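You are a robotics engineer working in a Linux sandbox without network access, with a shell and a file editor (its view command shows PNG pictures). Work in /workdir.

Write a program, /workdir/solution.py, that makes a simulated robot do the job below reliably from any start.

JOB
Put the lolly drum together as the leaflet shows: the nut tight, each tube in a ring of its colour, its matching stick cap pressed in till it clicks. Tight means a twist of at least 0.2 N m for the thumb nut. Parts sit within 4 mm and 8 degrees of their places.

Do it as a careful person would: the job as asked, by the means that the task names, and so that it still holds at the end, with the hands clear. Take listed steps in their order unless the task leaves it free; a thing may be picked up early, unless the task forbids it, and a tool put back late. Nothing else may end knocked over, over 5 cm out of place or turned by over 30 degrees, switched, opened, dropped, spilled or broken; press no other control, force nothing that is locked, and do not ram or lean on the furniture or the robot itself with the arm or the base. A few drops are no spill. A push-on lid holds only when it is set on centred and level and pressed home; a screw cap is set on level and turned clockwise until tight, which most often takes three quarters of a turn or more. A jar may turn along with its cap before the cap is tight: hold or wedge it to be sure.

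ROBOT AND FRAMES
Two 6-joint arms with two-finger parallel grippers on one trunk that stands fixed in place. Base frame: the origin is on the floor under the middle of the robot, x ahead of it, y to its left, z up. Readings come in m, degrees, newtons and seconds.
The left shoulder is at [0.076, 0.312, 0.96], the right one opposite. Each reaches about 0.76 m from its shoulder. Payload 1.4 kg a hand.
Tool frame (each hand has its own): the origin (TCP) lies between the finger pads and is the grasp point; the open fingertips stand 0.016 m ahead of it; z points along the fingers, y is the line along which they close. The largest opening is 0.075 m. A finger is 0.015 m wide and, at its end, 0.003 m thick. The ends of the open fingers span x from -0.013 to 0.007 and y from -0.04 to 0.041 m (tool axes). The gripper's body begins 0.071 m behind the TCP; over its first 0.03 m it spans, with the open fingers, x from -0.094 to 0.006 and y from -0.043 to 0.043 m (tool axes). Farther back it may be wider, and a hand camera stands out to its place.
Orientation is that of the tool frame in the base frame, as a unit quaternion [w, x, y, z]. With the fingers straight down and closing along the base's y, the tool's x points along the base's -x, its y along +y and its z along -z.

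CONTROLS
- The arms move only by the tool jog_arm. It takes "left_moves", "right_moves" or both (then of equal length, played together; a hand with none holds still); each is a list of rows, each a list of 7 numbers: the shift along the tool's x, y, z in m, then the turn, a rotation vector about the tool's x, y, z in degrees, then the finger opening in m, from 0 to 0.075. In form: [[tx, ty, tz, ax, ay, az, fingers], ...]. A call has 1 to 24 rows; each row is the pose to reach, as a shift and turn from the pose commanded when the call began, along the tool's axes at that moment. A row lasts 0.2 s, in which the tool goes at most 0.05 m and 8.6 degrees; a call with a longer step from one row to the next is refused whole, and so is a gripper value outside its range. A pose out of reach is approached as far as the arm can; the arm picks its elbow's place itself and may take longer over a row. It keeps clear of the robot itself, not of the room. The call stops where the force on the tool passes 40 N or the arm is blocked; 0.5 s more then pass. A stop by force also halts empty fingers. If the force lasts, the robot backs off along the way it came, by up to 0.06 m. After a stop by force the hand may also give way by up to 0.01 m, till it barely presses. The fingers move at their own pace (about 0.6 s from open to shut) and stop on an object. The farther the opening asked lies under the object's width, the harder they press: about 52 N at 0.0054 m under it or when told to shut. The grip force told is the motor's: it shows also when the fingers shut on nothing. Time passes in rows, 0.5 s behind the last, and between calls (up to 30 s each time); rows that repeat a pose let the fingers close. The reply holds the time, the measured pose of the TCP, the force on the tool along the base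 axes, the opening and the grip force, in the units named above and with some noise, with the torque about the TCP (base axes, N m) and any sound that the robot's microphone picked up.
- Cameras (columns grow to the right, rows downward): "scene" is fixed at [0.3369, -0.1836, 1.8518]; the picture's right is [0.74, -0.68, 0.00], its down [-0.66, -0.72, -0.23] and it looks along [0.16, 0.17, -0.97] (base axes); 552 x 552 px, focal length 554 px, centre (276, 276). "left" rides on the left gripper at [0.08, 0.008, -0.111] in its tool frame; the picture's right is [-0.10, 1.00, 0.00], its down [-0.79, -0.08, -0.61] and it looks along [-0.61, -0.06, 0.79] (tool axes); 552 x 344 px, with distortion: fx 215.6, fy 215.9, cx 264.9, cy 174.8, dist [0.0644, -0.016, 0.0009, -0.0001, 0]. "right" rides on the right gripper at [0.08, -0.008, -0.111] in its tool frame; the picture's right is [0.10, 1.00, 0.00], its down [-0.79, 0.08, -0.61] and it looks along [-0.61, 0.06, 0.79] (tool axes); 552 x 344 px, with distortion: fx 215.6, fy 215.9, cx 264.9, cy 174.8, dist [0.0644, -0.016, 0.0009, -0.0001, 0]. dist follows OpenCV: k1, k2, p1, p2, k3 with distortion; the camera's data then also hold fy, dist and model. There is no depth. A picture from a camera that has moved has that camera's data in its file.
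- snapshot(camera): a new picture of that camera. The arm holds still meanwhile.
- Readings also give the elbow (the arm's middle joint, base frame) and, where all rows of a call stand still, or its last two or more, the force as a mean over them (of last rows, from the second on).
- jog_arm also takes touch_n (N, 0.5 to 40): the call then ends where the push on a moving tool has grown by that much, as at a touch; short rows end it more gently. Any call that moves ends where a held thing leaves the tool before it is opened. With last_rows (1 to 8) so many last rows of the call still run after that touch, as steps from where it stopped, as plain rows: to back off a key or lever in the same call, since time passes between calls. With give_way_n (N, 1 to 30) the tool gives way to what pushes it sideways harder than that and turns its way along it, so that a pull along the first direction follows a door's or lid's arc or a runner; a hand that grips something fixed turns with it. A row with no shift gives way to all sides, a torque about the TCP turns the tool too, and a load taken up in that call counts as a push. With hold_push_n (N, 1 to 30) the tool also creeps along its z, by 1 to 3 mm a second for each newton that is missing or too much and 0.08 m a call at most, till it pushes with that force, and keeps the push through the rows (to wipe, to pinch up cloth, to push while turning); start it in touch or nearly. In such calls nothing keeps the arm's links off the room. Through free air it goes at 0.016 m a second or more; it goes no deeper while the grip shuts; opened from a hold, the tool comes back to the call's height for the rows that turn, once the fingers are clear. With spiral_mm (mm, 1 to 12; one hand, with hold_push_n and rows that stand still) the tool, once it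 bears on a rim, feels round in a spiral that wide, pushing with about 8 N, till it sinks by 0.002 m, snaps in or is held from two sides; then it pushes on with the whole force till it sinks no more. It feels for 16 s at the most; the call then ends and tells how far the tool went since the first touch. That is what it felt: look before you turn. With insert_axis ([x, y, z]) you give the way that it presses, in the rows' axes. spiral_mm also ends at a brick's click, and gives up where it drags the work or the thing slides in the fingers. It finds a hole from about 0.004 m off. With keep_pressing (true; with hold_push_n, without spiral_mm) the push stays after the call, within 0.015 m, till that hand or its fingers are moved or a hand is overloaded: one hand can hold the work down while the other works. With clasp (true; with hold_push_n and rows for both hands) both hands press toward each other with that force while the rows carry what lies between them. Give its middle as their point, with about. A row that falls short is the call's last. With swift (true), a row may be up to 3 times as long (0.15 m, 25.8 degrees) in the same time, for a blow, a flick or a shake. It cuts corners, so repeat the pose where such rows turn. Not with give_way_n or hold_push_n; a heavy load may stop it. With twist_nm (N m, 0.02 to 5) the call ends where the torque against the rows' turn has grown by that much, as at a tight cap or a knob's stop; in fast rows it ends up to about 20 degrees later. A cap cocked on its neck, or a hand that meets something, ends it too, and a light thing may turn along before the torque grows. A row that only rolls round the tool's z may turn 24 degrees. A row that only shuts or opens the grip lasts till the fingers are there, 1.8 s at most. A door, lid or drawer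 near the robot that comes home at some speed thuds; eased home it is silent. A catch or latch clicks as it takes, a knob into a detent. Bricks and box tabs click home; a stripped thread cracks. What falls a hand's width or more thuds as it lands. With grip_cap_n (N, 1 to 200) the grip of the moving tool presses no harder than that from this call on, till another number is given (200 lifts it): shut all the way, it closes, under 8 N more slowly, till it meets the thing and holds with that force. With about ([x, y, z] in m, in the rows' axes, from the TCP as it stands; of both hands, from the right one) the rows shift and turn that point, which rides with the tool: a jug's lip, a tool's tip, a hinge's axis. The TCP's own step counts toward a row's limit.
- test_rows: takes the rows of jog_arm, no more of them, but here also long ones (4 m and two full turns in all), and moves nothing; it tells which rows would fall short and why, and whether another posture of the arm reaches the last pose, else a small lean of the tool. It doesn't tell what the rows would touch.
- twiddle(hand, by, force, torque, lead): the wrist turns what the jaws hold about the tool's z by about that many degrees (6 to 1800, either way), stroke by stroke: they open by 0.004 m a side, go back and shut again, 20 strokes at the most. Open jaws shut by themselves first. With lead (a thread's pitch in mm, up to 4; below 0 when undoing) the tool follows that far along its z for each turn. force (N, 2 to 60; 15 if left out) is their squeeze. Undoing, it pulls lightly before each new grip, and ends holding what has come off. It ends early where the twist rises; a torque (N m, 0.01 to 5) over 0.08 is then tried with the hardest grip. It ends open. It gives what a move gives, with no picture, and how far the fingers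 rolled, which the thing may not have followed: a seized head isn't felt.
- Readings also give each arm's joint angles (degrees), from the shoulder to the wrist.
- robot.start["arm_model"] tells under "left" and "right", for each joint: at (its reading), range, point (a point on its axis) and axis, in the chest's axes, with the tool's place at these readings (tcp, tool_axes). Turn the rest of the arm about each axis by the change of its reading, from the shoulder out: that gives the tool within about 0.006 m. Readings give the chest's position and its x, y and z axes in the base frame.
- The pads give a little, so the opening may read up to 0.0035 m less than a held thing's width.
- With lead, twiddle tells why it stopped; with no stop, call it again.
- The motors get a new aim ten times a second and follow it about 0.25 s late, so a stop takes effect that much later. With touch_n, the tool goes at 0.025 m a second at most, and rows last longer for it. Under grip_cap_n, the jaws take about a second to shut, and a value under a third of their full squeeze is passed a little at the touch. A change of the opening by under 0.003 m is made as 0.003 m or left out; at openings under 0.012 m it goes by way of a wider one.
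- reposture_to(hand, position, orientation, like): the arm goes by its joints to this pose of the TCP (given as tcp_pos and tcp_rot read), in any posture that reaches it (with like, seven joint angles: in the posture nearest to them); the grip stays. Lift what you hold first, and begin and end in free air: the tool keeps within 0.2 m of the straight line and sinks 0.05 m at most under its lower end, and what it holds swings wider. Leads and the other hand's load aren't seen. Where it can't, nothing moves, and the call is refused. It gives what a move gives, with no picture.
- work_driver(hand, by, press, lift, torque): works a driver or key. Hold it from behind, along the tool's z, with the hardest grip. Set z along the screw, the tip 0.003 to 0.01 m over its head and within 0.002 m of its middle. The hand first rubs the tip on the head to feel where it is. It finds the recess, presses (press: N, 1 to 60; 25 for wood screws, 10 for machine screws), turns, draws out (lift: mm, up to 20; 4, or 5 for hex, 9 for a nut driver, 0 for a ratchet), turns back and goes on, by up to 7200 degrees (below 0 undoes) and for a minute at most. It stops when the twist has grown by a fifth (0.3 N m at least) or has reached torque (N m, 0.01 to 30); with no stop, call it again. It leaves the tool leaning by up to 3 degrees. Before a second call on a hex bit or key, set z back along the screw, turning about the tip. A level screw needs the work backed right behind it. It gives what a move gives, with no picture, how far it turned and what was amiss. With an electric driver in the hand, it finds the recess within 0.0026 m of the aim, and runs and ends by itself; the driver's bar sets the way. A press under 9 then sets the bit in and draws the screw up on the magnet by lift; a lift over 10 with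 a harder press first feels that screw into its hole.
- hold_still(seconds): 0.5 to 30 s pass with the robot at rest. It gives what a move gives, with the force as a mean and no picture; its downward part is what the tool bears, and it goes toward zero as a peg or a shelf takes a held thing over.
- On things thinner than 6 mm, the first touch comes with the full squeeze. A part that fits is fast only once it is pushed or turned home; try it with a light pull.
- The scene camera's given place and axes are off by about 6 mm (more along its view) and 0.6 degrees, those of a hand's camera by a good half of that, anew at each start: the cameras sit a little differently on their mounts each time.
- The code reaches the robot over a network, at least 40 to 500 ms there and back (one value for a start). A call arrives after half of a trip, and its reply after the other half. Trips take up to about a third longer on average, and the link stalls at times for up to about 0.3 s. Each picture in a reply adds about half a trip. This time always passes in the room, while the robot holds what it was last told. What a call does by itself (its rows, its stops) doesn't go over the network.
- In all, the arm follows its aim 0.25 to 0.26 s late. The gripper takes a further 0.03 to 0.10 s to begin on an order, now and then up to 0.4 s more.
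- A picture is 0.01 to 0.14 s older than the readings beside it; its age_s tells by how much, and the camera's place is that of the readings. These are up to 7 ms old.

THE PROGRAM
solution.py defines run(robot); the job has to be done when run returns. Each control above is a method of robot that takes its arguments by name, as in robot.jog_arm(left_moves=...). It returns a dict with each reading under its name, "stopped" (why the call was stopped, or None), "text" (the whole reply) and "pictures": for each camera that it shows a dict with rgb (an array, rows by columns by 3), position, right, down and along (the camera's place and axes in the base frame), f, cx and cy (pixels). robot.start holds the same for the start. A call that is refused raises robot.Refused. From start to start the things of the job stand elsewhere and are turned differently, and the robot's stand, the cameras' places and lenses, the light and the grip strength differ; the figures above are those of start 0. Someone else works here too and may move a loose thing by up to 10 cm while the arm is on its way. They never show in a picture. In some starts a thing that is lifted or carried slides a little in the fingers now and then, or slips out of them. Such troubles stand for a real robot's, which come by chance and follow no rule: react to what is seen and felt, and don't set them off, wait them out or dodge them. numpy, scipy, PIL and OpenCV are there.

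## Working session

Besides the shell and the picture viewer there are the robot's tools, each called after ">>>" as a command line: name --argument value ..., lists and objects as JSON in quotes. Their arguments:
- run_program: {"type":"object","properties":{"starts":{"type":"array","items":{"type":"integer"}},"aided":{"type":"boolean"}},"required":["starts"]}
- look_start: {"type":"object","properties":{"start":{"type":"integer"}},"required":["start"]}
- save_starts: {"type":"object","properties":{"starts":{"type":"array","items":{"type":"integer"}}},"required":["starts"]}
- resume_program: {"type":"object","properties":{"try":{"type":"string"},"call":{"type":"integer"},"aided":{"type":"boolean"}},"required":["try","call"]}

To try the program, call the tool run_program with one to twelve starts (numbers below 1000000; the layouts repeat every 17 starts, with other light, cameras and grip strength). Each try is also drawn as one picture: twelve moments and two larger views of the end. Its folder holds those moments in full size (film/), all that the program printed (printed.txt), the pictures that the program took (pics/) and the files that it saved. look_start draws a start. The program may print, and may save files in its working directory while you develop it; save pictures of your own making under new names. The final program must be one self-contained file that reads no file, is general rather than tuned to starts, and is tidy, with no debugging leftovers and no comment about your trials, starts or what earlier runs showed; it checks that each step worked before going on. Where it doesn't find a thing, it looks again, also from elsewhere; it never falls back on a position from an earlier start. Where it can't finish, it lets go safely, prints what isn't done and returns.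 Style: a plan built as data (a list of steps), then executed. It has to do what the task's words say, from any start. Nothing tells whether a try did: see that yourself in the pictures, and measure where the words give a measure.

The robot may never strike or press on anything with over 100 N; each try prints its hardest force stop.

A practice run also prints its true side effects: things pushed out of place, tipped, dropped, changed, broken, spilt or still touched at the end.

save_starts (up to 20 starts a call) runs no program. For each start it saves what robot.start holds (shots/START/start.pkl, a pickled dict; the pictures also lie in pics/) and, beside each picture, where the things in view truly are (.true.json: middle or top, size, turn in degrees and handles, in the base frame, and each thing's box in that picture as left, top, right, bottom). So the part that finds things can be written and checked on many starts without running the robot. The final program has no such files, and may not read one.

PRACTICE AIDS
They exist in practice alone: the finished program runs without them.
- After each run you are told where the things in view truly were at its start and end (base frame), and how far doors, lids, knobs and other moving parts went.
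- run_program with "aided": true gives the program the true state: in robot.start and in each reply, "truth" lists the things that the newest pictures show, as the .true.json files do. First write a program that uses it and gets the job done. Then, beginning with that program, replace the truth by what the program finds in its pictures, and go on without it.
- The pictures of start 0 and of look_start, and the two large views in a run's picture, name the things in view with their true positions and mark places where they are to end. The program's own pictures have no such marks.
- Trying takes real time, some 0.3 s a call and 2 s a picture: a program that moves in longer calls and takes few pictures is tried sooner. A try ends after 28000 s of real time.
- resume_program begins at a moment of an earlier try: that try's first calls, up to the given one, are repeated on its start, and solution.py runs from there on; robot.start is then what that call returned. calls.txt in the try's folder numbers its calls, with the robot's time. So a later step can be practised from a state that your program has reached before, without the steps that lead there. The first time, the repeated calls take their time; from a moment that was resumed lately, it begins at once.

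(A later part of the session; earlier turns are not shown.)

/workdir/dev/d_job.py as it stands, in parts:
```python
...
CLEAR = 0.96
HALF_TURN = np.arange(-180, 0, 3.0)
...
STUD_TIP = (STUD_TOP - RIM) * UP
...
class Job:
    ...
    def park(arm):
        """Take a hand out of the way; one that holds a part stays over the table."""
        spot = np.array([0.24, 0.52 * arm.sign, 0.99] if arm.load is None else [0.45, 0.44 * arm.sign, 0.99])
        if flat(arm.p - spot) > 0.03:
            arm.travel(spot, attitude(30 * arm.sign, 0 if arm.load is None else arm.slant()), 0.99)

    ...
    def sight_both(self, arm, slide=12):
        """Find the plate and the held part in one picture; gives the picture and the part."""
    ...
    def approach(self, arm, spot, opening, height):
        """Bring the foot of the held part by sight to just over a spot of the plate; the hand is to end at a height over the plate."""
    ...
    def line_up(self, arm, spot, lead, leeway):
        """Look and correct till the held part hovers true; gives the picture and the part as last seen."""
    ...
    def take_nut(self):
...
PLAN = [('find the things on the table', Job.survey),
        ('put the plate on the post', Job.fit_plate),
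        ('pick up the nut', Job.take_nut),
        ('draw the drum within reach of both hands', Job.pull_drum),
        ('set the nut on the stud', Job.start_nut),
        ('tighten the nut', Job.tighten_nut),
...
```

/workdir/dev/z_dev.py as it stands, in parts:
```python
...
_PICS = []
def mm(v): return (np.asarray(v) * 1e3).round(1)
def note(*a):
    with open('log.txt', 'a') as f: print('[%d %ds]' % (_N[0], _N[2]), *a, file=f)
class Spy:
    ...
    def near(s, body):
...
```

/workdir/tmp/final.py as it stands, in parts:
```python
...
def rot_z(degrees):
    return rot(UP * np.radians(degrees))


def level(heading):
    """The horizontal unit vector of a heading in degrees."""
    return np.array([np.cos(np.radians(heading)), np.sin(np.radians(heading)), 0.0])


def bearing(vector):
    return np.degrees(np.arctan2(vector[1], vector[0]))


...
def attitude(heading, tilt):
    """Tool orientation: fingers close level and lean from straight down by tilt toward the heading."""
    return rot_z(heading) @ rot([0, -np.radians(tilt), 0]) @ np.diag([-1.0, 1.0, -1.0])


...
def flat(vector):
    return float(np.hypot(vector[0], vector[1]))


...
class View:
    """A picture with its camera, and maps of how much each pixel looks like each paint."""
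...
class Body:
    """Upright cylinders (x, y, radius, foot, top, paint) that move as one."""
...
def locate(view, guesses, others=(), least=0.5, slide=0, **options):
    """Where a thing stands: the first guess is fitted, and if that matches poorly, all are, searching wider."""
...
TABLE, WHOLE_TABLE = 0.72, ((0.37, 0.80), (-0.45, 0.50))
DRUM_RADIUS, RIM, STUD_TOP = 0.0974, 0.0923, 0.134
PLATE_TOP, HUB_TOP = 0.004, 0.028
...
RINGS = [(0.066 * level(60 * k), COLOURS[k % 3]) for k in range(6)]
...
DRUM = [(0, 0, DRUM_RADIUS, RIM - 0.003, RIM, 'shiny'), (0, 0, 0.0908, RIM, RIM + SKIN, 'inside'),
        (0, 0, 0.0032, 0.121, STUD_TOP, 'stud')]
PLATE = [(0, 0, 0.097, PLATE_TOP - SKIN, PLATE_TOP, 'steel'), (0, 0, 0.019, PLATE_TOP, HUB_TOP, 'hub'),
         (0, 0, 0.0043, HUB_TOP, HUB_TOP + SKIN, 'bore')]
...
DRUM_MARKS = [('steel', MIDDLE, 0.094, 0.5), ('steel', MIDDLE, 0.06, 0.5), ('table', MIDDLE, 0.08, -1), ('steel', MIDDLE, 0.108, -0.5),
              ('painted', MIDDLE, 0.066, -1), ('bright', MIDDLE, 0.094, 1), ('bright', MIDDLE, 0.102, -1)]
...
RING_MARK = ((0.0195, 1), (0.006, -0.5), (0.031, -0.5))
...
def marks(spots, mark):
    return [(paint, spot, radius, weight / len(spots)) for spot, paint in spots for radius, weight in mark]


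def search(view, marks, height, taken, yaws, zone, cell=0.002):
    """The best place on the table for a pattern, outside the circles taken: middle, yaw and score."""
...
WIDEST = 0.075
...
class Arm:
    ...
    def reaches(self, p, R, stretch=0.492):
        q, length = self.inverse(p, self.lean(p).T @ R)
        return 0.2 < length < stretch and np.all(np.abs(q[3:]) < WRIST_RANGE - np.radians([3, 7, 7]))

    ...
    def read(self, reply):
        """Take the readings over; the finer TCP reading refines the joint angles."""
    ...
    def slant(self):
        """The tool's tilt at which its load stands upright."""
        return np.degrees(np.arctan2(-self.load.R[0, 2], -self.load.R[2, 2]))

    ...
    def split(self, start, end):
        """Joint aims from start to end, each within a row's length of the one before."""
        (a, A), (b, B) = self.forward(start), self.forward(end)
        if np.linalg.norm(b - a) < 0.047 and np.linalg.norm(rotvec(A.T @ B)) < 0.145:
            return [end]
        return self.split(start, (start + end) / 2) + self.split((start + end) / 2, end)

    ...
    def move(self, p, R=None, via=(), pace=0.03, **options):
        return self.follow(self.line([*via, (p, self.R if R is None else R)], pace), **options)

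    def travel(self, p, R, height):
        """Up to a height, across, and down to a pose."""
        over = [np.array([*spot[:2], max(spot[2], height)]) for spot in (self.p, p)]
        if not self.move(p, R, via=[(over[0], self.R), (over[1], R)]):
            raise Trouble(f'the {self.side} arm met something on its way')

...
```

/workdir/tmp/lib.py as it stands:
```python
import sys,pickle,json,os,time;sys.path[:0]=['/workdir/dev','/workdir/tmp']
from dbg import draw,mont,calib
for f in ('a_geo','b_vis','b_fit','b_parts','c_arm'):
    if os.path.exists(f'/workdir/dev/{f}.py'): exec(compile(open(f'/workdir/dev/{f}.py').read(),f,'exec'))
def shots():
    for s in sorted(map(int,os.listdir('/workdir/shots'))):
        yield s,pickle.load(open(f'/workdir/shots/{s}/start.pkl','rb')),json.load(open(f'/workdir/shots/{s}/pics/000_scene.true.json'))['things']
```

```bash
cd /workdir && cat > tmp/pm.py <<'E'
exec(open('/workdir/tmp/lib.py').read())
import glob
from PIL import Image
def load(f):
    d=json.load(open(f[:-4]+'.json')); d['rgb']=np.array(Image.open(f).convert('RGB')); return View(d)
for run in sorted(glob.glob('/workdir/runs/03[57]_*')):
    sc=sorted(glob.glob(run+'/pics/*_scene.png'))[0]
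    v=load(sc); d,_,_=search(v,DRUM_MARKS,RIM,[],(0.0,),WHOLE_TABLE)
    p,yaw,s=search(v,marks(RINGS,RING_MARK),PLATE_TOP,[(d,.18)],HALF_TURN,WHOLE_TABLE)
    out=[]
    for f in sorted(glob.glob(run+'/pics/*_left.png'))[1:3]:
        try:
            b=locate(load(f),[Body(PLATE,p,rot_z(yaw+t)) for t in (0,-12,12)],least=.6,slide=60,reaches=(10,8,6,4,2.5,2)); out.append(((b.p-p)*1e3).round().tolist())
        except Trouble: out.append(None)
    print(run[-12:],p.round(3),out)
E
python3 tmp/pm.py; cut -c1-60 runs/037_start212/calls.txt | head -32 | tr '\n' ';'; ls runs/037_start212/film
```

```text
1 2.6 s jog_arm;2 5.2 s jog_arm;3 5.3 s snapshot;4 10.9 s jog_arm;5 11.1 s snapshot;6 16.8 s jog_arm;7 16.9 s snapshot;8 19.2 s jog_arm;9 19.3 s snapshot;10 21.9 s jog_arm;11 23.9 s jog_arm;12 25.7 s jog_arm;13 27.3 s jog_arm;14 28.9 s jog_arm;15 30.6 s jog_arm;16 32.2 s jog_arm;17 33.8 s jog_arm;18 35.4 s jog_arm;19 36.8 s jog_arm;20 37.9 s hold_still;21 39.0 s jog_arm;22 40.0 s jog_arm;23 41.6 s jog_arm;24 47.0 s jog_arm;25 48.2 s jog_arm;26 53.2 s jog_arm;27 53.4 s snapshot;28 58.9 s jog_arm;29 59.0 s snapshot;30 60.4 s hold_still;31 65.6 s jog_arm;32 65.7 s snapshot;00_0s.png
01_5s.png
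02_17s.png
03_27s.png
04_39s.png
05_53s.png
06_66s.png
07_71s.png
08_78s.png
09_90s.png
10_97s.png
11_103s.pngTraceback (most recent call last):
  File "/workdir/tmp/pm.py", line 9, in <module>
    p,yaw,s=search(v,marks(RINGS,RING_MARK),PLATE_TOP,[(d,.18)],HALF_TURN,WHOLE_TABLE)
                                                                ^^^^^^^^^
NameError: name 'HALF_TURN' is not defined
```

View /workdir/runs/037_start212/film.png

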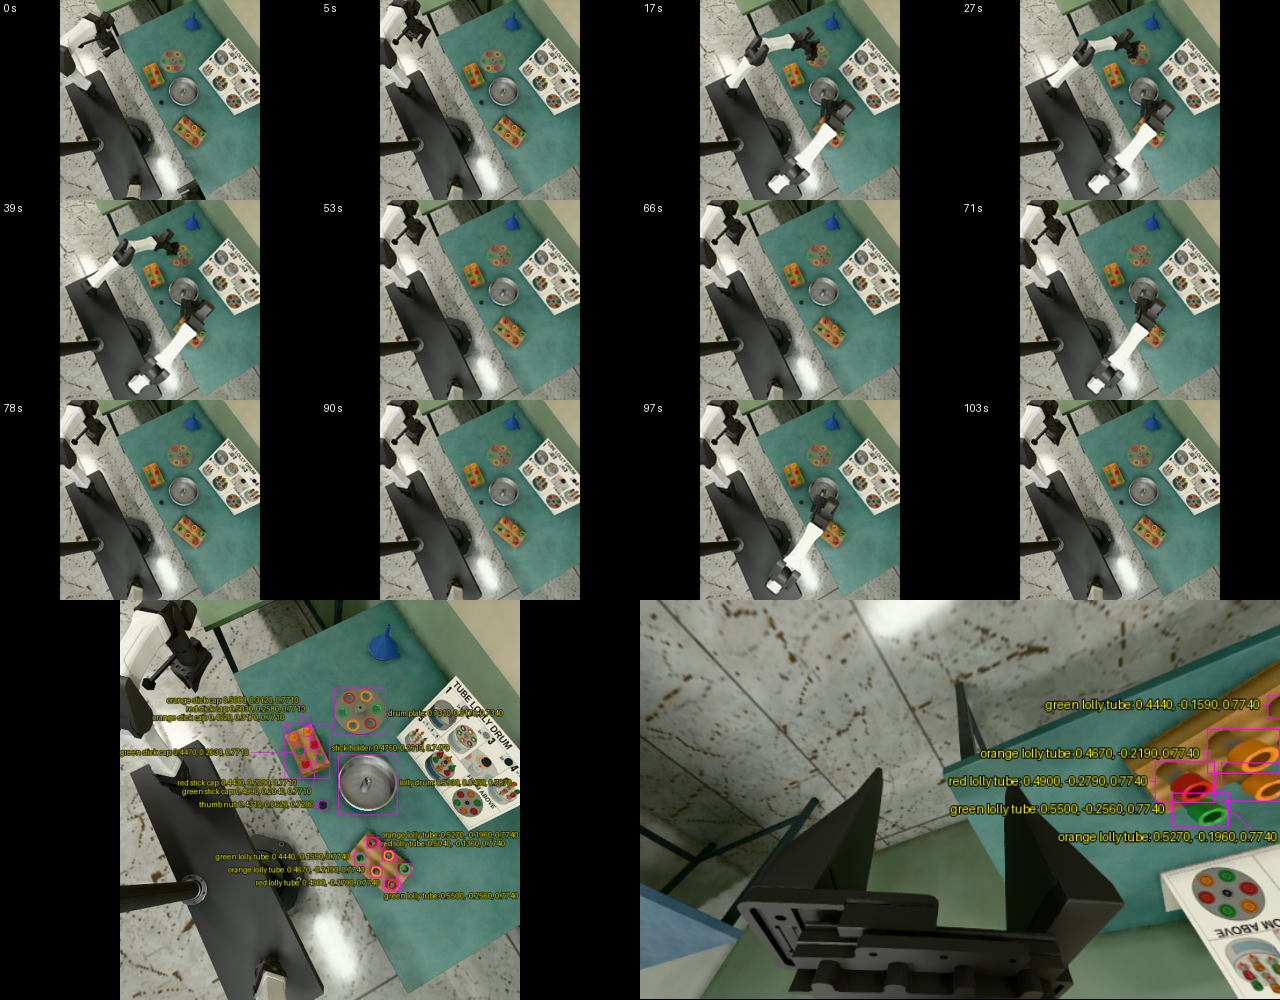

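```bash
cd /workdir && sed -i 's/^import glob/import glob; HALF_TURN=np.arange(-180,0,3.)/' tmp/pm.py && python3 tmp/pm.py
```

```text
035_start200 [0.658 0.31  0.72 ] [[17.0, -10.0, 8.0], [16.0, -10.0, 6.0]]
035_start201 [0.672 0.278 0.72 ] [[-19.0, 4.0, 6.0], [-20.0, 5.0, 6.0]]
035_start202 [0.696 0.268 0.72 ] [[-22.0, -5.0, 0.0], [-22.0, -7.0, 0.0]]
035_start203 [0.638 0.33  0.72 ] [[0.0, -13.0, -8.0], [2.0, -12.0, -7.0]]
035_start204 [0.638 0.318 0.72 ] [[32.0, 0.0, 13.0], [30.0, 1.0, 13.0]]
035_start205 [0.688 0.302 0.72 ] [[-12.0, 10.0, -3.0], [-12.0, 9.0, -3.0]]
035_start206 [0.65 0.32 0.72] [[11.0, -6.0, 4.0], [11.0, -6.0, 4.0]]
035_start207 [0.66  0.306 0.72 ] [[-7.0, 4.0, 1.0], [-7.0, 3.0, 1.0]]
035_start208 [0.676 0.28  0.72 ] [[-11.0, 3.0, 1.0], [-11.0, 3.0, 1.0]]
035_start209 [0.658 0.27  0.72 ] [[1.0, -3.0, -4.0], [3.0, -3.0, -3.0]]
035_start210 [0.672 0.284 0.72 ] [[-5.0, -5.0, -9.0], [-3.0, -6.0, -8.0]]
035_start211 [0.668 0.288 0.72 ] [[-3.0, 0.0, 10.0], [-5.0, -0.0, 10.0]]
037_start212 [0.678 0.294 0.72 ] [[45.0, 26.0, 2.0], None]
037_start213 [0.662 0.268 0.72 ] [[5.0, 5.0, 13.0], [-1.0, 4.0, 15.0]]
037_start214 [0.656 0.29  0.72 ] [[-7.0, 7.0, -2.0], [-7.0, 8.0, -2.0]]
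037_start215 [0.676 0.306 0.72 ] [[-1.0, 11.0, -2.0], [-0.0, 10.0, -2.0]]
037_start216 [0.67  0.316 0.72 ] [[-14.0, -5.0, -10.0], [-11.0, -4.0, -9.0]]
037_start217 [0.668 0.308 0.72 ] [[5.0, -13.0, 6.0], [4.0, -13.0, 5.0]]
037_start218 [0.656 0.278 0.72 ] [[-3.0, 4.0, 8.0], [-4.0, 5.0, 7.0]]
037_start219 [0.68  0.264 0.72 ] [[-2.0, 6.0, 0.0], [-3.0, 5.0, 0.0]]
037_start220 [0.648 0.34  0.72 ] [[-11.0, -12.0, -4.0], [-10.0, -12.0, -4.0]]
037_start221 [0.658 0.316 0.72 ] [[9.0, 3.0, 8.0], [7.0, 3.0, 8.0]]
037_start222 [0.678 0.296 0.72 ] [[-3.0, 10.0, -4.0], [-2.0, 10.0, -4.0]]
037_start223 [0.652 0.31  0.72 ] [[7.0, 11.0, 3.0], [6.0, 11.0, 2.0]]
```

```bash
cd /workdir && cat > tmp/pm2.py <<'E'
exec(open('/workdir/tmp/lib.py').read())
import glob; HALF_TURN=np.arange(-180,0,3.)
from PIL import Image
from multiprocessing import Pool
def load(f):
    d=json.load(open(f[:-4]+'.json')); d['rgb']=np.array(Image.open(f).convert('RGB')); return View(d)
def one(run):
  try:
    v=load(sorted(glob.glob(run+'/pics/*_scene.png'))[1]); d,_,_=search(v,DRUM_MARKS,RIM,[],(0.0,),WHOLE_TABLE)
    p,yaw,s=search(v,marks(RINGS,RING_MARK),PLATE_TOP,[(d,.18)],HALF_TURN,WHOLE_TABLE)
    W=dict(slide=60,reaches=(10,8,6,4,2.5,2))
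    try: b=locate(load(sorted(glob.glob(run+'/pics/*_left.png'))[1]),[Body(PLATE,p,rot_z(yaw+t)) for t in (0,-12,12)],least=.6,**W); a=flat(b.p-p)
    except Trouble: a=9
    try: b=locate(load(sorted(glob.glob(run+'/pics/*_right.png'))[1]),[Body(DRUM,d)],least=.35,turn=(5,5,.01),**W); c=flat(b.p-d)
    except Trouble: c=9
    return run[14:],round(a,3),round(c,3)
  except Exception as e: return run[14:],-1,-1
R=[r for r in sorted(glob.glob('/workdir/runs/0[123][0-9]_*')) if r[14:17]>='018']
with Pool(6) as P: L=P.map(one,R)
L=[l for l in L if l[1]>=0]; print(len(L),len({l[0].split('start')[1] for l in L})); print([l for l in L if max(l[1:])>.04])
E
timeout 550 python3 tmp/pm2.py; grep -h "^Trying" runs/0[23]*/printed.txt | sed 's/[0-9]//g' | sort | uniq -c | sort -rn | head -30
```

```text
39 37
[('037_start212', 0.052, 0.018)]
     10 Trying to tighten the nut: a thing does not show where it was expected.
      8 Trying to put tube  in a ring of its colour: a part has slipped out of the right hand.
      4 Trying to put tube  in a ring of its colour: the part has slid in the fingers.
      4 Trying to put the plate on the post: the left arm cannot reach.
      4 Trying to put the plate on the post: a part has slipped out of the left hand.
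      3 Trying to put tube  in a ring of its colour: a thing does not show where it was expected.
      2 Trying to set the nut on the stud: a thing does not show where it was expected.
      1 Trying to put tube  in a ring of its colour: the right arm cannot reach.
      1 Trying to put tube  in a ring of its colour: the left arm met something on its way.
      1 Trying to put the plate on the post: the fingers did not close on the part.
      1 Trying to nut: a thing does not show where it was expected.
```

```bash
cd /workdir && mkdir -p old/dev_037 && cp dev/{head,a_geo,b_vis,b_fit,b_parts,c_arm,d_job}.py old/dev_037/ && cat build.sh && cat > dev/x_side.py <<'E'
def side_views(job):
    arm, R_ = job.left, job.right
    job.take_nut()
    job.approach(arm, STUD_TIP, 0.05, STUD_TIP[2] + 0.02)
    view, held = job.line_up(arm, STUD_TIP, 0.0, 0.001)
    out = []
    for dh, z, back, tilt in ((30, .225, .15, 35), (30, .16, .15, 35), (0, .16, .15, 35), (0, .2, .14, 25), (-15, .17, .15, 30)):
        heading = bearing(held.p - R_.base) + dh
        p, R = np.array([*(held.p - back * level(heading))[:2], TABLE + z]), attitude(heading, tilt)
        R_.grip = WIDEST
        note('pose', dh, z, R_.reaches(p, R))
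        if out: R_.move(p, R)
        else: R_.travel(p, R, CLEAR)
        v = R_.view()
        out.append(dict(pic=_PICS[-1], p=v.p.copy(), R=v.R.copy(), hidden=v.hidden > .5, truth=job.robot.truth, pose=(dh, z, back, tilt)))
    view, held = job.sight_both(arm)
    note('believed', mm(held.p - job.things['plate'].p), job.robot.near(held), round(arm.slant()))
    _pk.dump(dict(views=out, held=(held.p, held.R), plate=(job.things['plate'].p, job.things['plate'].R), tool=(arm.p, arm.R, arm.opening), truth=job.robot.truth,
                  left=dict(pic=_PICS[-1], p=view.p, R=view.R), slant=arm.slant()), open('side.pkl', 'wb'))
    job.park(R_)
    arm.load = None
    raise SystemExit
def dev_start(job):
    PLAN[4:] = [('side', lambda job: None)]
    PLAN[4] = ('side', side_views_safe)
    job.finish = lambda: None
    return job, 0
def side_views_safe(job):
    try: side_views(job)
    except SystemExit: pass
def save_state(job, tag): pass
E
./build.sh dev/x_side.py
```

```text
#!/bin/bash
# usage: build.sh [experiment file]   (dev build)
cd /workdir; cat dev/a_geo.py dev/b_vis.py <(echo;echo) dev/b_fit.py <(echo;echo) dev/b_parts.py <(echo;echo) dev/c_arm.py dev/z_dev.py ${1:-dev/x_exp.py} dev/d_job.py > solution.py; python3 -c "import ast;ast.parse(open('/workdir/solution.py').read())"; python3 tmp/lint.py
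unused in save_state {'keep'}
unused in save_state {'job', 'tag'}
unused in choose {'heading'}
undefined in outlooks {'NOSCENE'}
unused in survey {'body'}
unused in take_nut {'h'}
undefined in fetch {'trick'}
never used load_state
```

>>> run_program --starts '[219,202,123,213,218,222]' --aided true

```text
start 219: the program crashed; ended at 5 s after 2 calls; force stops 0; side effects: none; picture: runs/038_start219/film.png
truly, at the start (base frame, m): lolly drum middle [0.591, 0.039, 0.787], turned -91.0 degrees; drum plate middle [0.673, 0.268, 0.734], turned -97.0 degrees; red lolly tube middle [0.576, -0.195, 0.774], turned -120.0 degrees; green lolly tube middle [0.521, -0.163, 0.774], turned -120.0 degrees; orange lolly tube middle [0.544, -0.251, 0.774], turned -120.0 degrees; red lolly tube middle [0.457, -0.274, 0.774], turned -120.0 degrees; green lolly tube middle [0.512, -0.306, 0.774], turned -120.0 degrees; orange lolly tube middle [0.489, -0.219, 0.774], turned -120.0 degrees; thumb nut middle [0.458, 0.038, 0.728], turned -89.0 degrees; red stick cap middle [0.453, 0.255, 0.771], turned -87.0 degrees; green stick cap middle [0.509, 0.258, 0.771], turned -87.0 degrees; orange stick cap middle [0.447, 0.363, 0.771], turned -87.0 degrees; red stick cap middle [0.506, 0.312, 0.771], turned -87.0 degrees; green stick cap middle [0.45, 0.309, 0.771], turned -87.0 degrees; orange stick cap middle [0.503, 0.366, 0.771], turned -87.0 degrees; stick holder middle [0.478, 0.311, 0.747], turned -87.0 degrees
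truly, at the end (base frame, m): lolly drum middle [0.591, 0.039, 0.787], turned -91.0 degrees; drum plate middle [0.673, 0.268, 0.734], turned -97.0 degrees; red lolly tube middle [0.576, -0.195, 0.774], turned -120.0 degrees; green lolly tube middle [0.521, -0.163, 0.774], turned -120.0 degrees; orange lolly tube middle [0.544, -0.251, 0.774], turned -120.0 degrees; red lolly tube middle [0.457, -0.274, 0.774], turned -120.0 degrees; green lolly tube middle [0.512, -0.306, 0.774], turned -120.0 degrees; orange lolly tube middle [0.489, -0.219, 0.774], turned -120.0 degrees; thumb nut middle [0.458, 0.038, 0.728], turned -89.0 degrees; red stick cap middle [0.453, 0.255, 0.771], turned -87.0 degrees; green stick cap middle [0.509, 0.258, 0.771], turned -87.0 degrees; orange stick cap middle [0.447, 0.363, 0.771], turned -87.0 degrees; red stick cap middle [0.506, 0.312, 0.771], turned -87.0 degrees; green stick cap middle [0.45, 0.309, 0.771], turned -87.0 degrees; orange stick cap middle [0.503, 0.366, 0.771], turned -87.0 degrees; stick holder middle [0.478, 0.311, 0.747], turned -87.0 degrees
Traceback (most recent call last):
  File "solution.py", line 1602, in run
    step(job, *details)
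    ~~~~^^^^^^^^^^^^^^^
  File "solution.py", line 999, in survey
    find('drum', DRUM, DRUM_MARKS, RIM, 0.6, 0.09)
    ~~~~^^^^^^^^^^^^^^^^^^^^^^^^^^^^^^^^^^^^^^^^^^
  File "solution.py", line 981, in find
    for view in pictures():
                ~~~~~~~~^^
  File "solution.py", line 976, in pictures
    for view in outlooks:
                ^^^^^^^^
  File "solution.py", line 960, in outlooks
    if NOSCENE: continue  #DEV
       ^^^^^^^
NameError: name 'NOSCENE' is not defined

start 202: the program crashed; ended at 6 s after 2 calls; force stops 0; side effects: none; picture: runs/038_start202/film.png
truly, at the start (base frame, m): lolly drum middle [0.591, 0.04, 0.787], turned -91.0 degrees; drum plate middle [0.673, 0.268, 0.734], turned -97.0 degrees; red lolly tube middle [0.576, -0.195, 0.774], turned -120.0 degrees; green lolly tube middle [0.521, -0.163, 0.774], turned -120.0 degrees; orange lolly tube middle [0.544, -0.25, 0.774], turned -120.0 degrees; red lolly tube middle [0.457, -0.274, 0.774], turned -120.0 degrees; green lolly tube middle [0.513, -0.306, 0.774], turned -120.0 degrees; orange lolly tube middle [0.489, -0.218, 0.774], turned -120.0 degrees; thumb nut middle [0.458, 0.039, 0.728], turned -89.0 degrees; red stick cap middle [0.453, 0.255, 0.771], turned -87.0 degrees; green stick cap middle [0.509, 0.259, 0.771], turned -87.0 degrees; orange stick cap middle [0.447, 0.363, 0.771], turned -87.0 degrees; red stick cap middle [0.506, 0.313, 0.771], turned -87.0 degrees; green stick cap middle [0.45, 0.309, 0.771], turned -87.0 degrees; orange stick cap middle [0.503, 0.366, 0.771], turned -87.0 degrees; stick holder middle [0.478, 0.311, 0.747], turned -87.0 degrees
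truly, at the end (base frame, m): lolly drum middle [0.591, 0.04, 0.787], turned -91.0 degrees; drum plate middle [0.673, 0.268, 0.734], turned -97.0 degrees; red lolly tube middle [0.576, -0.195, 0.774], turned -120.0 degrees; green lolly tube middle [0.521, -0.163, 0.774], turned -120.0 degrees; orange lolly tube middle [0.544, -0.25, 0.774], turned -120.0 degrees; red lolly tube middle [0.457, -0.274, 0.774], turned -120.0 degrees; green lolly tube middle [0.513, -0.306, 0.774], turned -120.0 degrees; orange lolly tube middle [0.489, -0.218, 0.774], turned -120.0 degrees; thumb nut middle [0.458, 0.039, 0.728], turned -89.0 degrees; red stick cap middle [0.453, 0.255, 0.771], turned -87.0 degrees; green stick cap middle [0.509, 0.259, 0.771], turned -87.0 degrees; orange stick cap middle [0.447, 0.363, 0.771], turned -87.0 degrees; red stick cap middle [0.506, 0.313, 0.771], turned -87.0 degrees; green stick cap middle [0.45, 0.309, 0.771], turned -87.0 degrees; orange stick cap middle [0.503, 0.366, 0.771], turned -87.0 degrees; stick holder middle [0.478, 0.311, 0.747], turned -87.0 degrees
Traceback (most recent call last):
  File "solution.py", line 1602, in run
    step(job, *details)
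    ~~~~^^^^^^^^^^^^^^^
  File "solution.py", line 999, in survey
    find('drum', DRUM, DRUM_MARKS, RIM, 0.6, 0.09)
    ~~~~^^^^^^^^^^^^^^^^^^^^^^^^^^^^^^^^^^^^^^^^^^
  File "solution.py", line 981, in find
    for view in pictures():
                ~~~~~~~~^^
  File "solution.py", line 976, in pictures
    for view in outlooks:
                ^^^^^^^^
  File "solution.py", line 960, in outlooks
    if NOSCENE: continue  #DEV
       ^^^^^^^
NameError: name 'NOSCENE' is not defined

start 123: the program crashed; ended at 5 s after 2 calls; force stops 0; side effects: none; picture: runs/038_start123/film.png
truly, at the start (base frame, m): lolly drum middle [0.596, 0.031, 0.787], turned -92.0 degrees; drum plate middle [0.666, 0.283, 0.734], turned -92.0 degrees; red lolly tube middle [0.522, -0.158, 0.774], turned -96.0 degrees; green lolly tube middle [0.458, -0.151, 0.774], turned -96.0 degrees; orange lolly tube middle [0.515, -0.221, 0.774], turned -96.0 degrees; red lolly tube middle [0.444, -0.278, 0.774], turned -96.0 degrees; green lolly tube middle [0.508, -0.285, 0.774], turned -96.0 degrees; orange lolly tube middle [0.451, -0.215, 0.774], turned -96.0 degrees; thumb nut middle [0.425, 0.033, 0.728], turned -69.0 degrees; red stick cap middle [0.451, 0.213, 0.771], turned -88.0 degrees; green stick cap middle [0.507, 0.215, 0.771], turned -88.0 degrees; orange stick cap middle [0.448, 0.321, 0.771], turned -88.0 degrees; red stick cap middle [0.506, 0.269, 0.771], turned -88.0 degrees; green stick cap middle [0.45, 0.267, 0.771], turned -88.0 degrees; orange stick cap middle [0.504, 0.323, 0.771], turned -88.0 degrees; stick holder middle [0.478, 0.268, 0.747], turned -88.0 degrees
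truly, at the end (base frame, m): lolly drum middle [0.596, 0.031, 0.787], turned -92.0 degrees; drum plate middle [0.666, 0.283, 0.734], turned -92.0 degrees; red lolly tube middle [0.522, -0.158, 0.774], turned -96.0 degrees; green lolly tube middle [0.458, -0.151, 0.774], turned -96.0 degrees; orange lolly tube middle [0.515, -0.221, 0.774], turned -96.0 degrees; red lolly tube middle [0.444, -0.278, 0.774], turned -96.0 degrees; green lolly tube middle [0.508, -0.285, 0.774], turned -96.0 degrees; orange lolly tube middle [0.451, -0.215, 0.774], turned -96.0 degrees; thumb nut middle [0.425, 0.033, 0.728], turned -69.0 degrees; red stick cap middle [0.451, 0.213, 0.771], turned -88.0 degrees; green stick cap middle [0.507, 0.215, 0.771], turned -88.0 degrees; orange stick cap middle [0.448, 0.321, 0.771], turned -88.0 degrees; red stick cap middle [0.506, 0.269, 0.771], turned -88.0 degrees; green stick cap middle [0.45, 0.267, 0.771], turned -88.0 degrees; orange stick cap middle [0.504, 0.323, 0.771], turned -88.0 degrees; stick holder middle [0.478, 0.268, 0.747], turned -88.0 degrees
Traceback (most recent call last):
  File "solution.py", line 1602, in run
    step(job, *details)
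    ~~~~^^^^^^^^^^^^^^^
  File "solution.py", line 999, in survey
    find('drum', DRUM, DRUM_MARKS, RIM, 0.6, 0.09)
    ~~~~^^^^^^^^^^^^^^^^^^^^^^^^^^^^^^^^^^^^^^^^^^
  File "solution.py", line 981, in find
    for view in pictures():
                ~~~~~~~~^^
  File "solution.py", line 976, in pictures
    for view in outlooks:
                ^^^^^^^^
  File "solution.py", line 960, in outlooks
    if NOSCENE: continue  #DEV
       ^^^^^^^
NameError: name 'NOSCENE' is not defined

start 213: the program crashed; ended at 5 s after 2 calls; force stops 0; side effects: none; picture: runs/038_start213/film.png
truly, at the start (base frame, m): lolly drum middle [0.592, 0.045, 0.787], turned -86.0 degrees; drum plate middle [0.653, 0.272, 0.734], turned -91.0 degrees; red lolly tube middle [0.58, -0.181, 0.774], turned -106.0 degrees; green lolly tube middle [0.519, -0.164, 0.774], turned -106.0 degrees; orange lolly tube middle [0.563, -0.243, 0.774], turned -106.0 degrees; red lolly tube middle [0.484, -0.287, 0.774], turned -106.0 degrees; green lolly tube middle [0.546, -0.304, 0.774], turned -106.0 degrees; orange lolly tube middle [0.501, -0.225, 0.774], turned -106.0 degrees; thumb nut middle [0.45, 0.122, 0.728], turned -110.0 degrees; red stick cap middle [0.432, 0.222, 0.771], turned -95.0 degrees; green stick cap middle [0.487, 0.218, 0.771], turned -95.0 degrees; orange stick cap middle [0.44, 0.33, 0.771], turned -95.0 degrees; red stick cap middle [0.492, 0.272, 0.771], turned -95.0 degrees; green stick cap middle [0.436, 0.276, 0.771], turned -95.0 degrees; orange stick cap middle [0.496, 0.326, 0.771], turned -95.0 degrees; stick holder middle [0.464, 0.274, 0.747], turned -95.0 degrees
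truly, at the end (base frame, m): lolly drum middle [0.592, 0.045, 0.787], turned -86.0 degrees; drum plate middle [0.653, 0.272, 0.734], turned -91.0 degrees; red lolly tube middle [0.58, -0.181, 0.774], turned -106.0 degrees; green lolly tube middle [0.519, -0.164, 0.774], turned -106.0 degrees; orange lolly tube middle [0.563, -0.243, 0.774], turned -106.0 degrees; red lolly tube middle [0.484, -0.287, 0.774], turned -106.0 degrees; green lolly tube middle [0.546, -0.304, 0.774], turned -106.0 degrees; orange lolly tube middle [0.501, -0.225, 0.774], turned -106.0 degrees; thumb nut middle [0.45, 0.122, 0.728], turned -110.0 degrees; red stick cap middle [0.432, 0.222, 0.771], turned -95.0 degrees; green stick cap middle [0.487, 0.218, 0.771], turned -95.0 degrees; orange stick cap middle [0.44, 0.33, 0.771], turned -95.0 degrees; red stick cap middle [0.492, 0.272, 0.771], turned -95.0 degrees; green stick cap middle [0.436, 0.276, 0.771], turned -95.0 degrees; orange stick cap middle [0.496, 0.326, 0.771], turned -95.0 degrees; stick holder middle [0.464, 0.274, 0.747], turned -95.0 degrees
Traceback (most recent call last):
  File "solution.py", line 1602, in run
    step(job, *details)
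    ~~~~^^^^^^^^^^^^^^^
  File "solution.py", line 999, in survey
    find('drum', DRUM, DRUM_MARKS, RIM, 0.6, 0.09)
    ~~~~^^^^^^^^^^^^^^^^^^^^^^^^^^^^^^^^^^^^^^^^^^
  File "solution.py", line 981, in find
    for view in pictures():
                ~~~~~~~~^^
  File "solution.py", line 976, in pictures
    for view in outlooks:
                ^^^^^^^^
  File "solution.py", line 960, in outlooks
    if NOSCENE: continue  #DEV
       ^^^^^^^
NameError: name 'NOSCENE' is not defined

start 218: the program crashed; ended at 5 s after 2 calls; force stops 0; side effects: none; picture: runs/038_start218/film.png
truly, at the start (base frame, m): lolly drum middle [0.602, 0.047, 0.787], turned -79.0 degrees; drum plate middle [0.656, 0.281, 0.734], turned -92.0 degrees; red lolly tube middle [0.535, -0.121, 0.774], turned -94.0 degrees; green lolly tube middle [0.471, -0.117, 0.774], turned -94.0 degrees; orange lolly tube middle [0.531, -0.185, 0.774], turned -94.0 degrees; red lolly tube middle [0.463, -0.245, 0.774], turned -94.0 degrees; green lolly tube middle [0.527, -0.249, 0.774], turned -94.0 degrees; orange lolly tube middle [0.467, -0.181, 0.774], turned -94.0 degrees; thumb nut middle [0.429, -0.029, 0.728], turned -85.0 degrees; red stick cap middle [0.44, 0.248, 0.771], turned -99.0 degrees; green stick cap middle [0.496, 0.239, 0.771], turned -99.0 degrees; orange stick cap middle [0.457, 0.354, 0.771], turned -99.0 degrees; red stick cap middle [0.504, 0.292, 0.771], turned -99.0 degrees; green stick cap middle [0.449, 0.301, 0.771], turned -99.0 degrees; orange stick cap middle [0.512, 0.346, 0.771], turned -99.0 degrees; stick holder middle [0.476, 0.297, 0.747], turned -99.0 degrees
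truly, at the end (base frame, m): lolly drum middle [0.602, 0.047, 0.787], turned -79.0 degrees; drum plate middle [0.656, 0.281, 0.734], turned -92.0 degrees; red lolly tube middle [0.535, -0.121, 0.774], turned -94.0 degrees; green lolly tube middle [0.471, -0.117, 0.774], turned -94.0 degrees; orange lolly tube middle [0.531, -0.185, 0.774], turned -94.0 degrees; red lolly tube middle [0.463, -0.245, 0.774], turned -94.0 degrees; green lolly tube middle [0.527, -0.249, 0.774], turned -94.0 degrees; orange lolly tube middle [0.467, -0.181, 0.774], turned -94.0 degrees; thumb nut middle [0.429, -0.029, 0.728], turned -85.0 degrees; red stick cap middle [0.44, 0.248, 0.771], turned -99.0 degrees; green stick cap middle [0.496, 0.239, 0.771], turned -99.0 degrees; orange stick cap middle [0.457, 0.354, 0.771], turned -99.0 degrees; red stick cap middle [0.504, 0.292, 0.771], turned -99.0 degrees; green stick cap middle [0.449, 0.301, 0.771], turned -99.0 degrees; orange stick cap middle [0.512, 0.346, 0.771], turned -99.0 degrees; stick holder middle [0.476, 0.297, 0.747], turned -99.0 degrees
Traceback (most recent call last):
  File "solution.py", line 1602, in run
    step(job, *details)
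    ~~~~^^^^^^^^^^^^^^^
  File "solution.py", line 999, in survey
    find('drum', DRUM, DRUM_MARKS, RIM, 0.6, 0.09)
    ~~~~^^^^^^^^^^^^^^^^^^^^^^^^^^^^^^^^^^^^^^^^^^
  File "solution.py", line 981, in find
    for view in pictures():
                ~~~~~~~~^^
  File "solution.py", line 976, in pictures
    for view in outlooks:
                ^^^^^^^^
  File "solution.py", line 960, in outlooks
    if NOSCENE: continue  #DEV
       ^^^^^^^
NameError: name 'NOSCENE' is not defined

start 222: the program crashed; ended at 5 s after 2 calls; force stops 0; side effects: none; picture: runs/038_start222/film.png
truly, at the start (base frame, m): lolly drum middle [0.618, 0.05, 0.787], turned -102.0 degrees; drum plate middle [0.675, 0.307, 0.734], turned -85.0 degrees; red lolly tube middle [0.542, -0.152, 0.774], turned -110.0 degrees; green lolly tube middle [0.482, -0.13, 0.774], turned -110.0 degrees; orange lolly tube middle [0.52, -0.212, 0.774], turned -110.0 degrees; red lolly tube middle [0.438, -0.25, 0.774], turned -110.0 degrees; green lolly tube middle [0.498, -0.272, 0.774], turned -110.0 degrees; orange lolly tube middle [0.46, -0.19, 0.774], turned -110.0 degrees; thumb nut middle [0.465, -0.016, 0.728], turned -66.0 degrees; red stick cap middle [0.458, 0.214, 0.771], turned -76.0 degrees; green stick cap middle [0.513, 0.227, 0.771], turned -76.0 degrees; orange stick cap middle [0.432, 0.319, 0.771], turned -76.0 degrees; red stick cap middle [0.499, 0.28, 0.771], turned -76.0 degrees; green stick cap middle [0.445, 0.266, 0.771], turned -76.0 degrees; orange stick cap middle [0.486, 0.332, 0.771], turned -76.0 degrees; stick holder middle [0.472, 0.273, 0.747], turned -76.0 degrees
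truly, at the end (base frame, m): lolly drum middle [0.618, 0.05, 0.787], turned -102.0 degrees; drum plate middle [0.675, 0.307, 0.734], turned -85.0 degrees; red lolly tube middle [0.542, -0.152, 0.774], turned -110.0 degrees; green lolly tube middle [0.482, -0.13, 0.774], turned -110.0 degrees; orange lolly tube middle [0.52, -0.212, 0.774], turned -110.0 degrees; red lolly tube middle [0.438, -0.25, 0.774], turned -110.0 degrees; green lolly tube middle [0.498, -0.272, 0.774], turned -110.0 degrees; orange lolly tube middle [0.46, -0.19, 0.774], turned -110.0 degrees; thumb nut middle [0.465, -0.016, 0.728], turned -66.0 degrees; red stick cap middle [0.458, 0.214, 0.771], turned -76.0 degrees; green stick cap middle [0.513, 0.227, 0.771], turned -76.0 degrees; orange stick cap middle [0.432, 0.319, 0.771], turned -76.0 degrees; red stick cap middle [0.499, 0.28, 0.771], turned -76.0 degrees; green stick cap middle [0.445, 0.266, 0.771], turned -76.0 degrees; orange stick cap middle [0.486, 0.332, 0.771], turned -76.0 degrees; stick holder middle [0.472, 0.273, 0.747], turned -76.0 degrees
Traceback (most recent call last):
  File "solution.py", line 1602, in run
    step(job, *details)
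    ~~~~^^^^^^^^^^^^^^^
  File "solution.py", line 999, in survey
    find('drum', DRUM, DRUM_MARKS, RIM, 0.6, 0.09)
    ~~~~^^^^^^^^^^^^^^^^^^^^^^^^^^^^^^^^^^^^^^^^^^
  File "solution.py", line 981, in find
    for view in pictures():
                ~~~~~~~~^^
  File "solution.py", line 976, in pictures
    for view in outlooks:
                ^^^^^^^^
  File "solution.py", line 960, in outlooks
    if NOSCENE: continue  #DEV
       ^^^^^^^
NameError: name 'NOSCENE' is not defined
```

```bash
cd /workdir && cat >> dev/z_dev.py <<'E'
NOSCENE = False
def trick(job, arm, name): pass
def dev_start(job): return job, 0
E
./build.sh dev/x_side.py; rm -rf runs/038_*
```

```text
unused in save_state {'keep'}
unused in trick {'job', 'name', 'arm'}
unused in save_state {'job', 'tag'}
unused in choose {'heading'}
unused in survey {'body'}
unused in take_nut {'h'}
never used load_state
```

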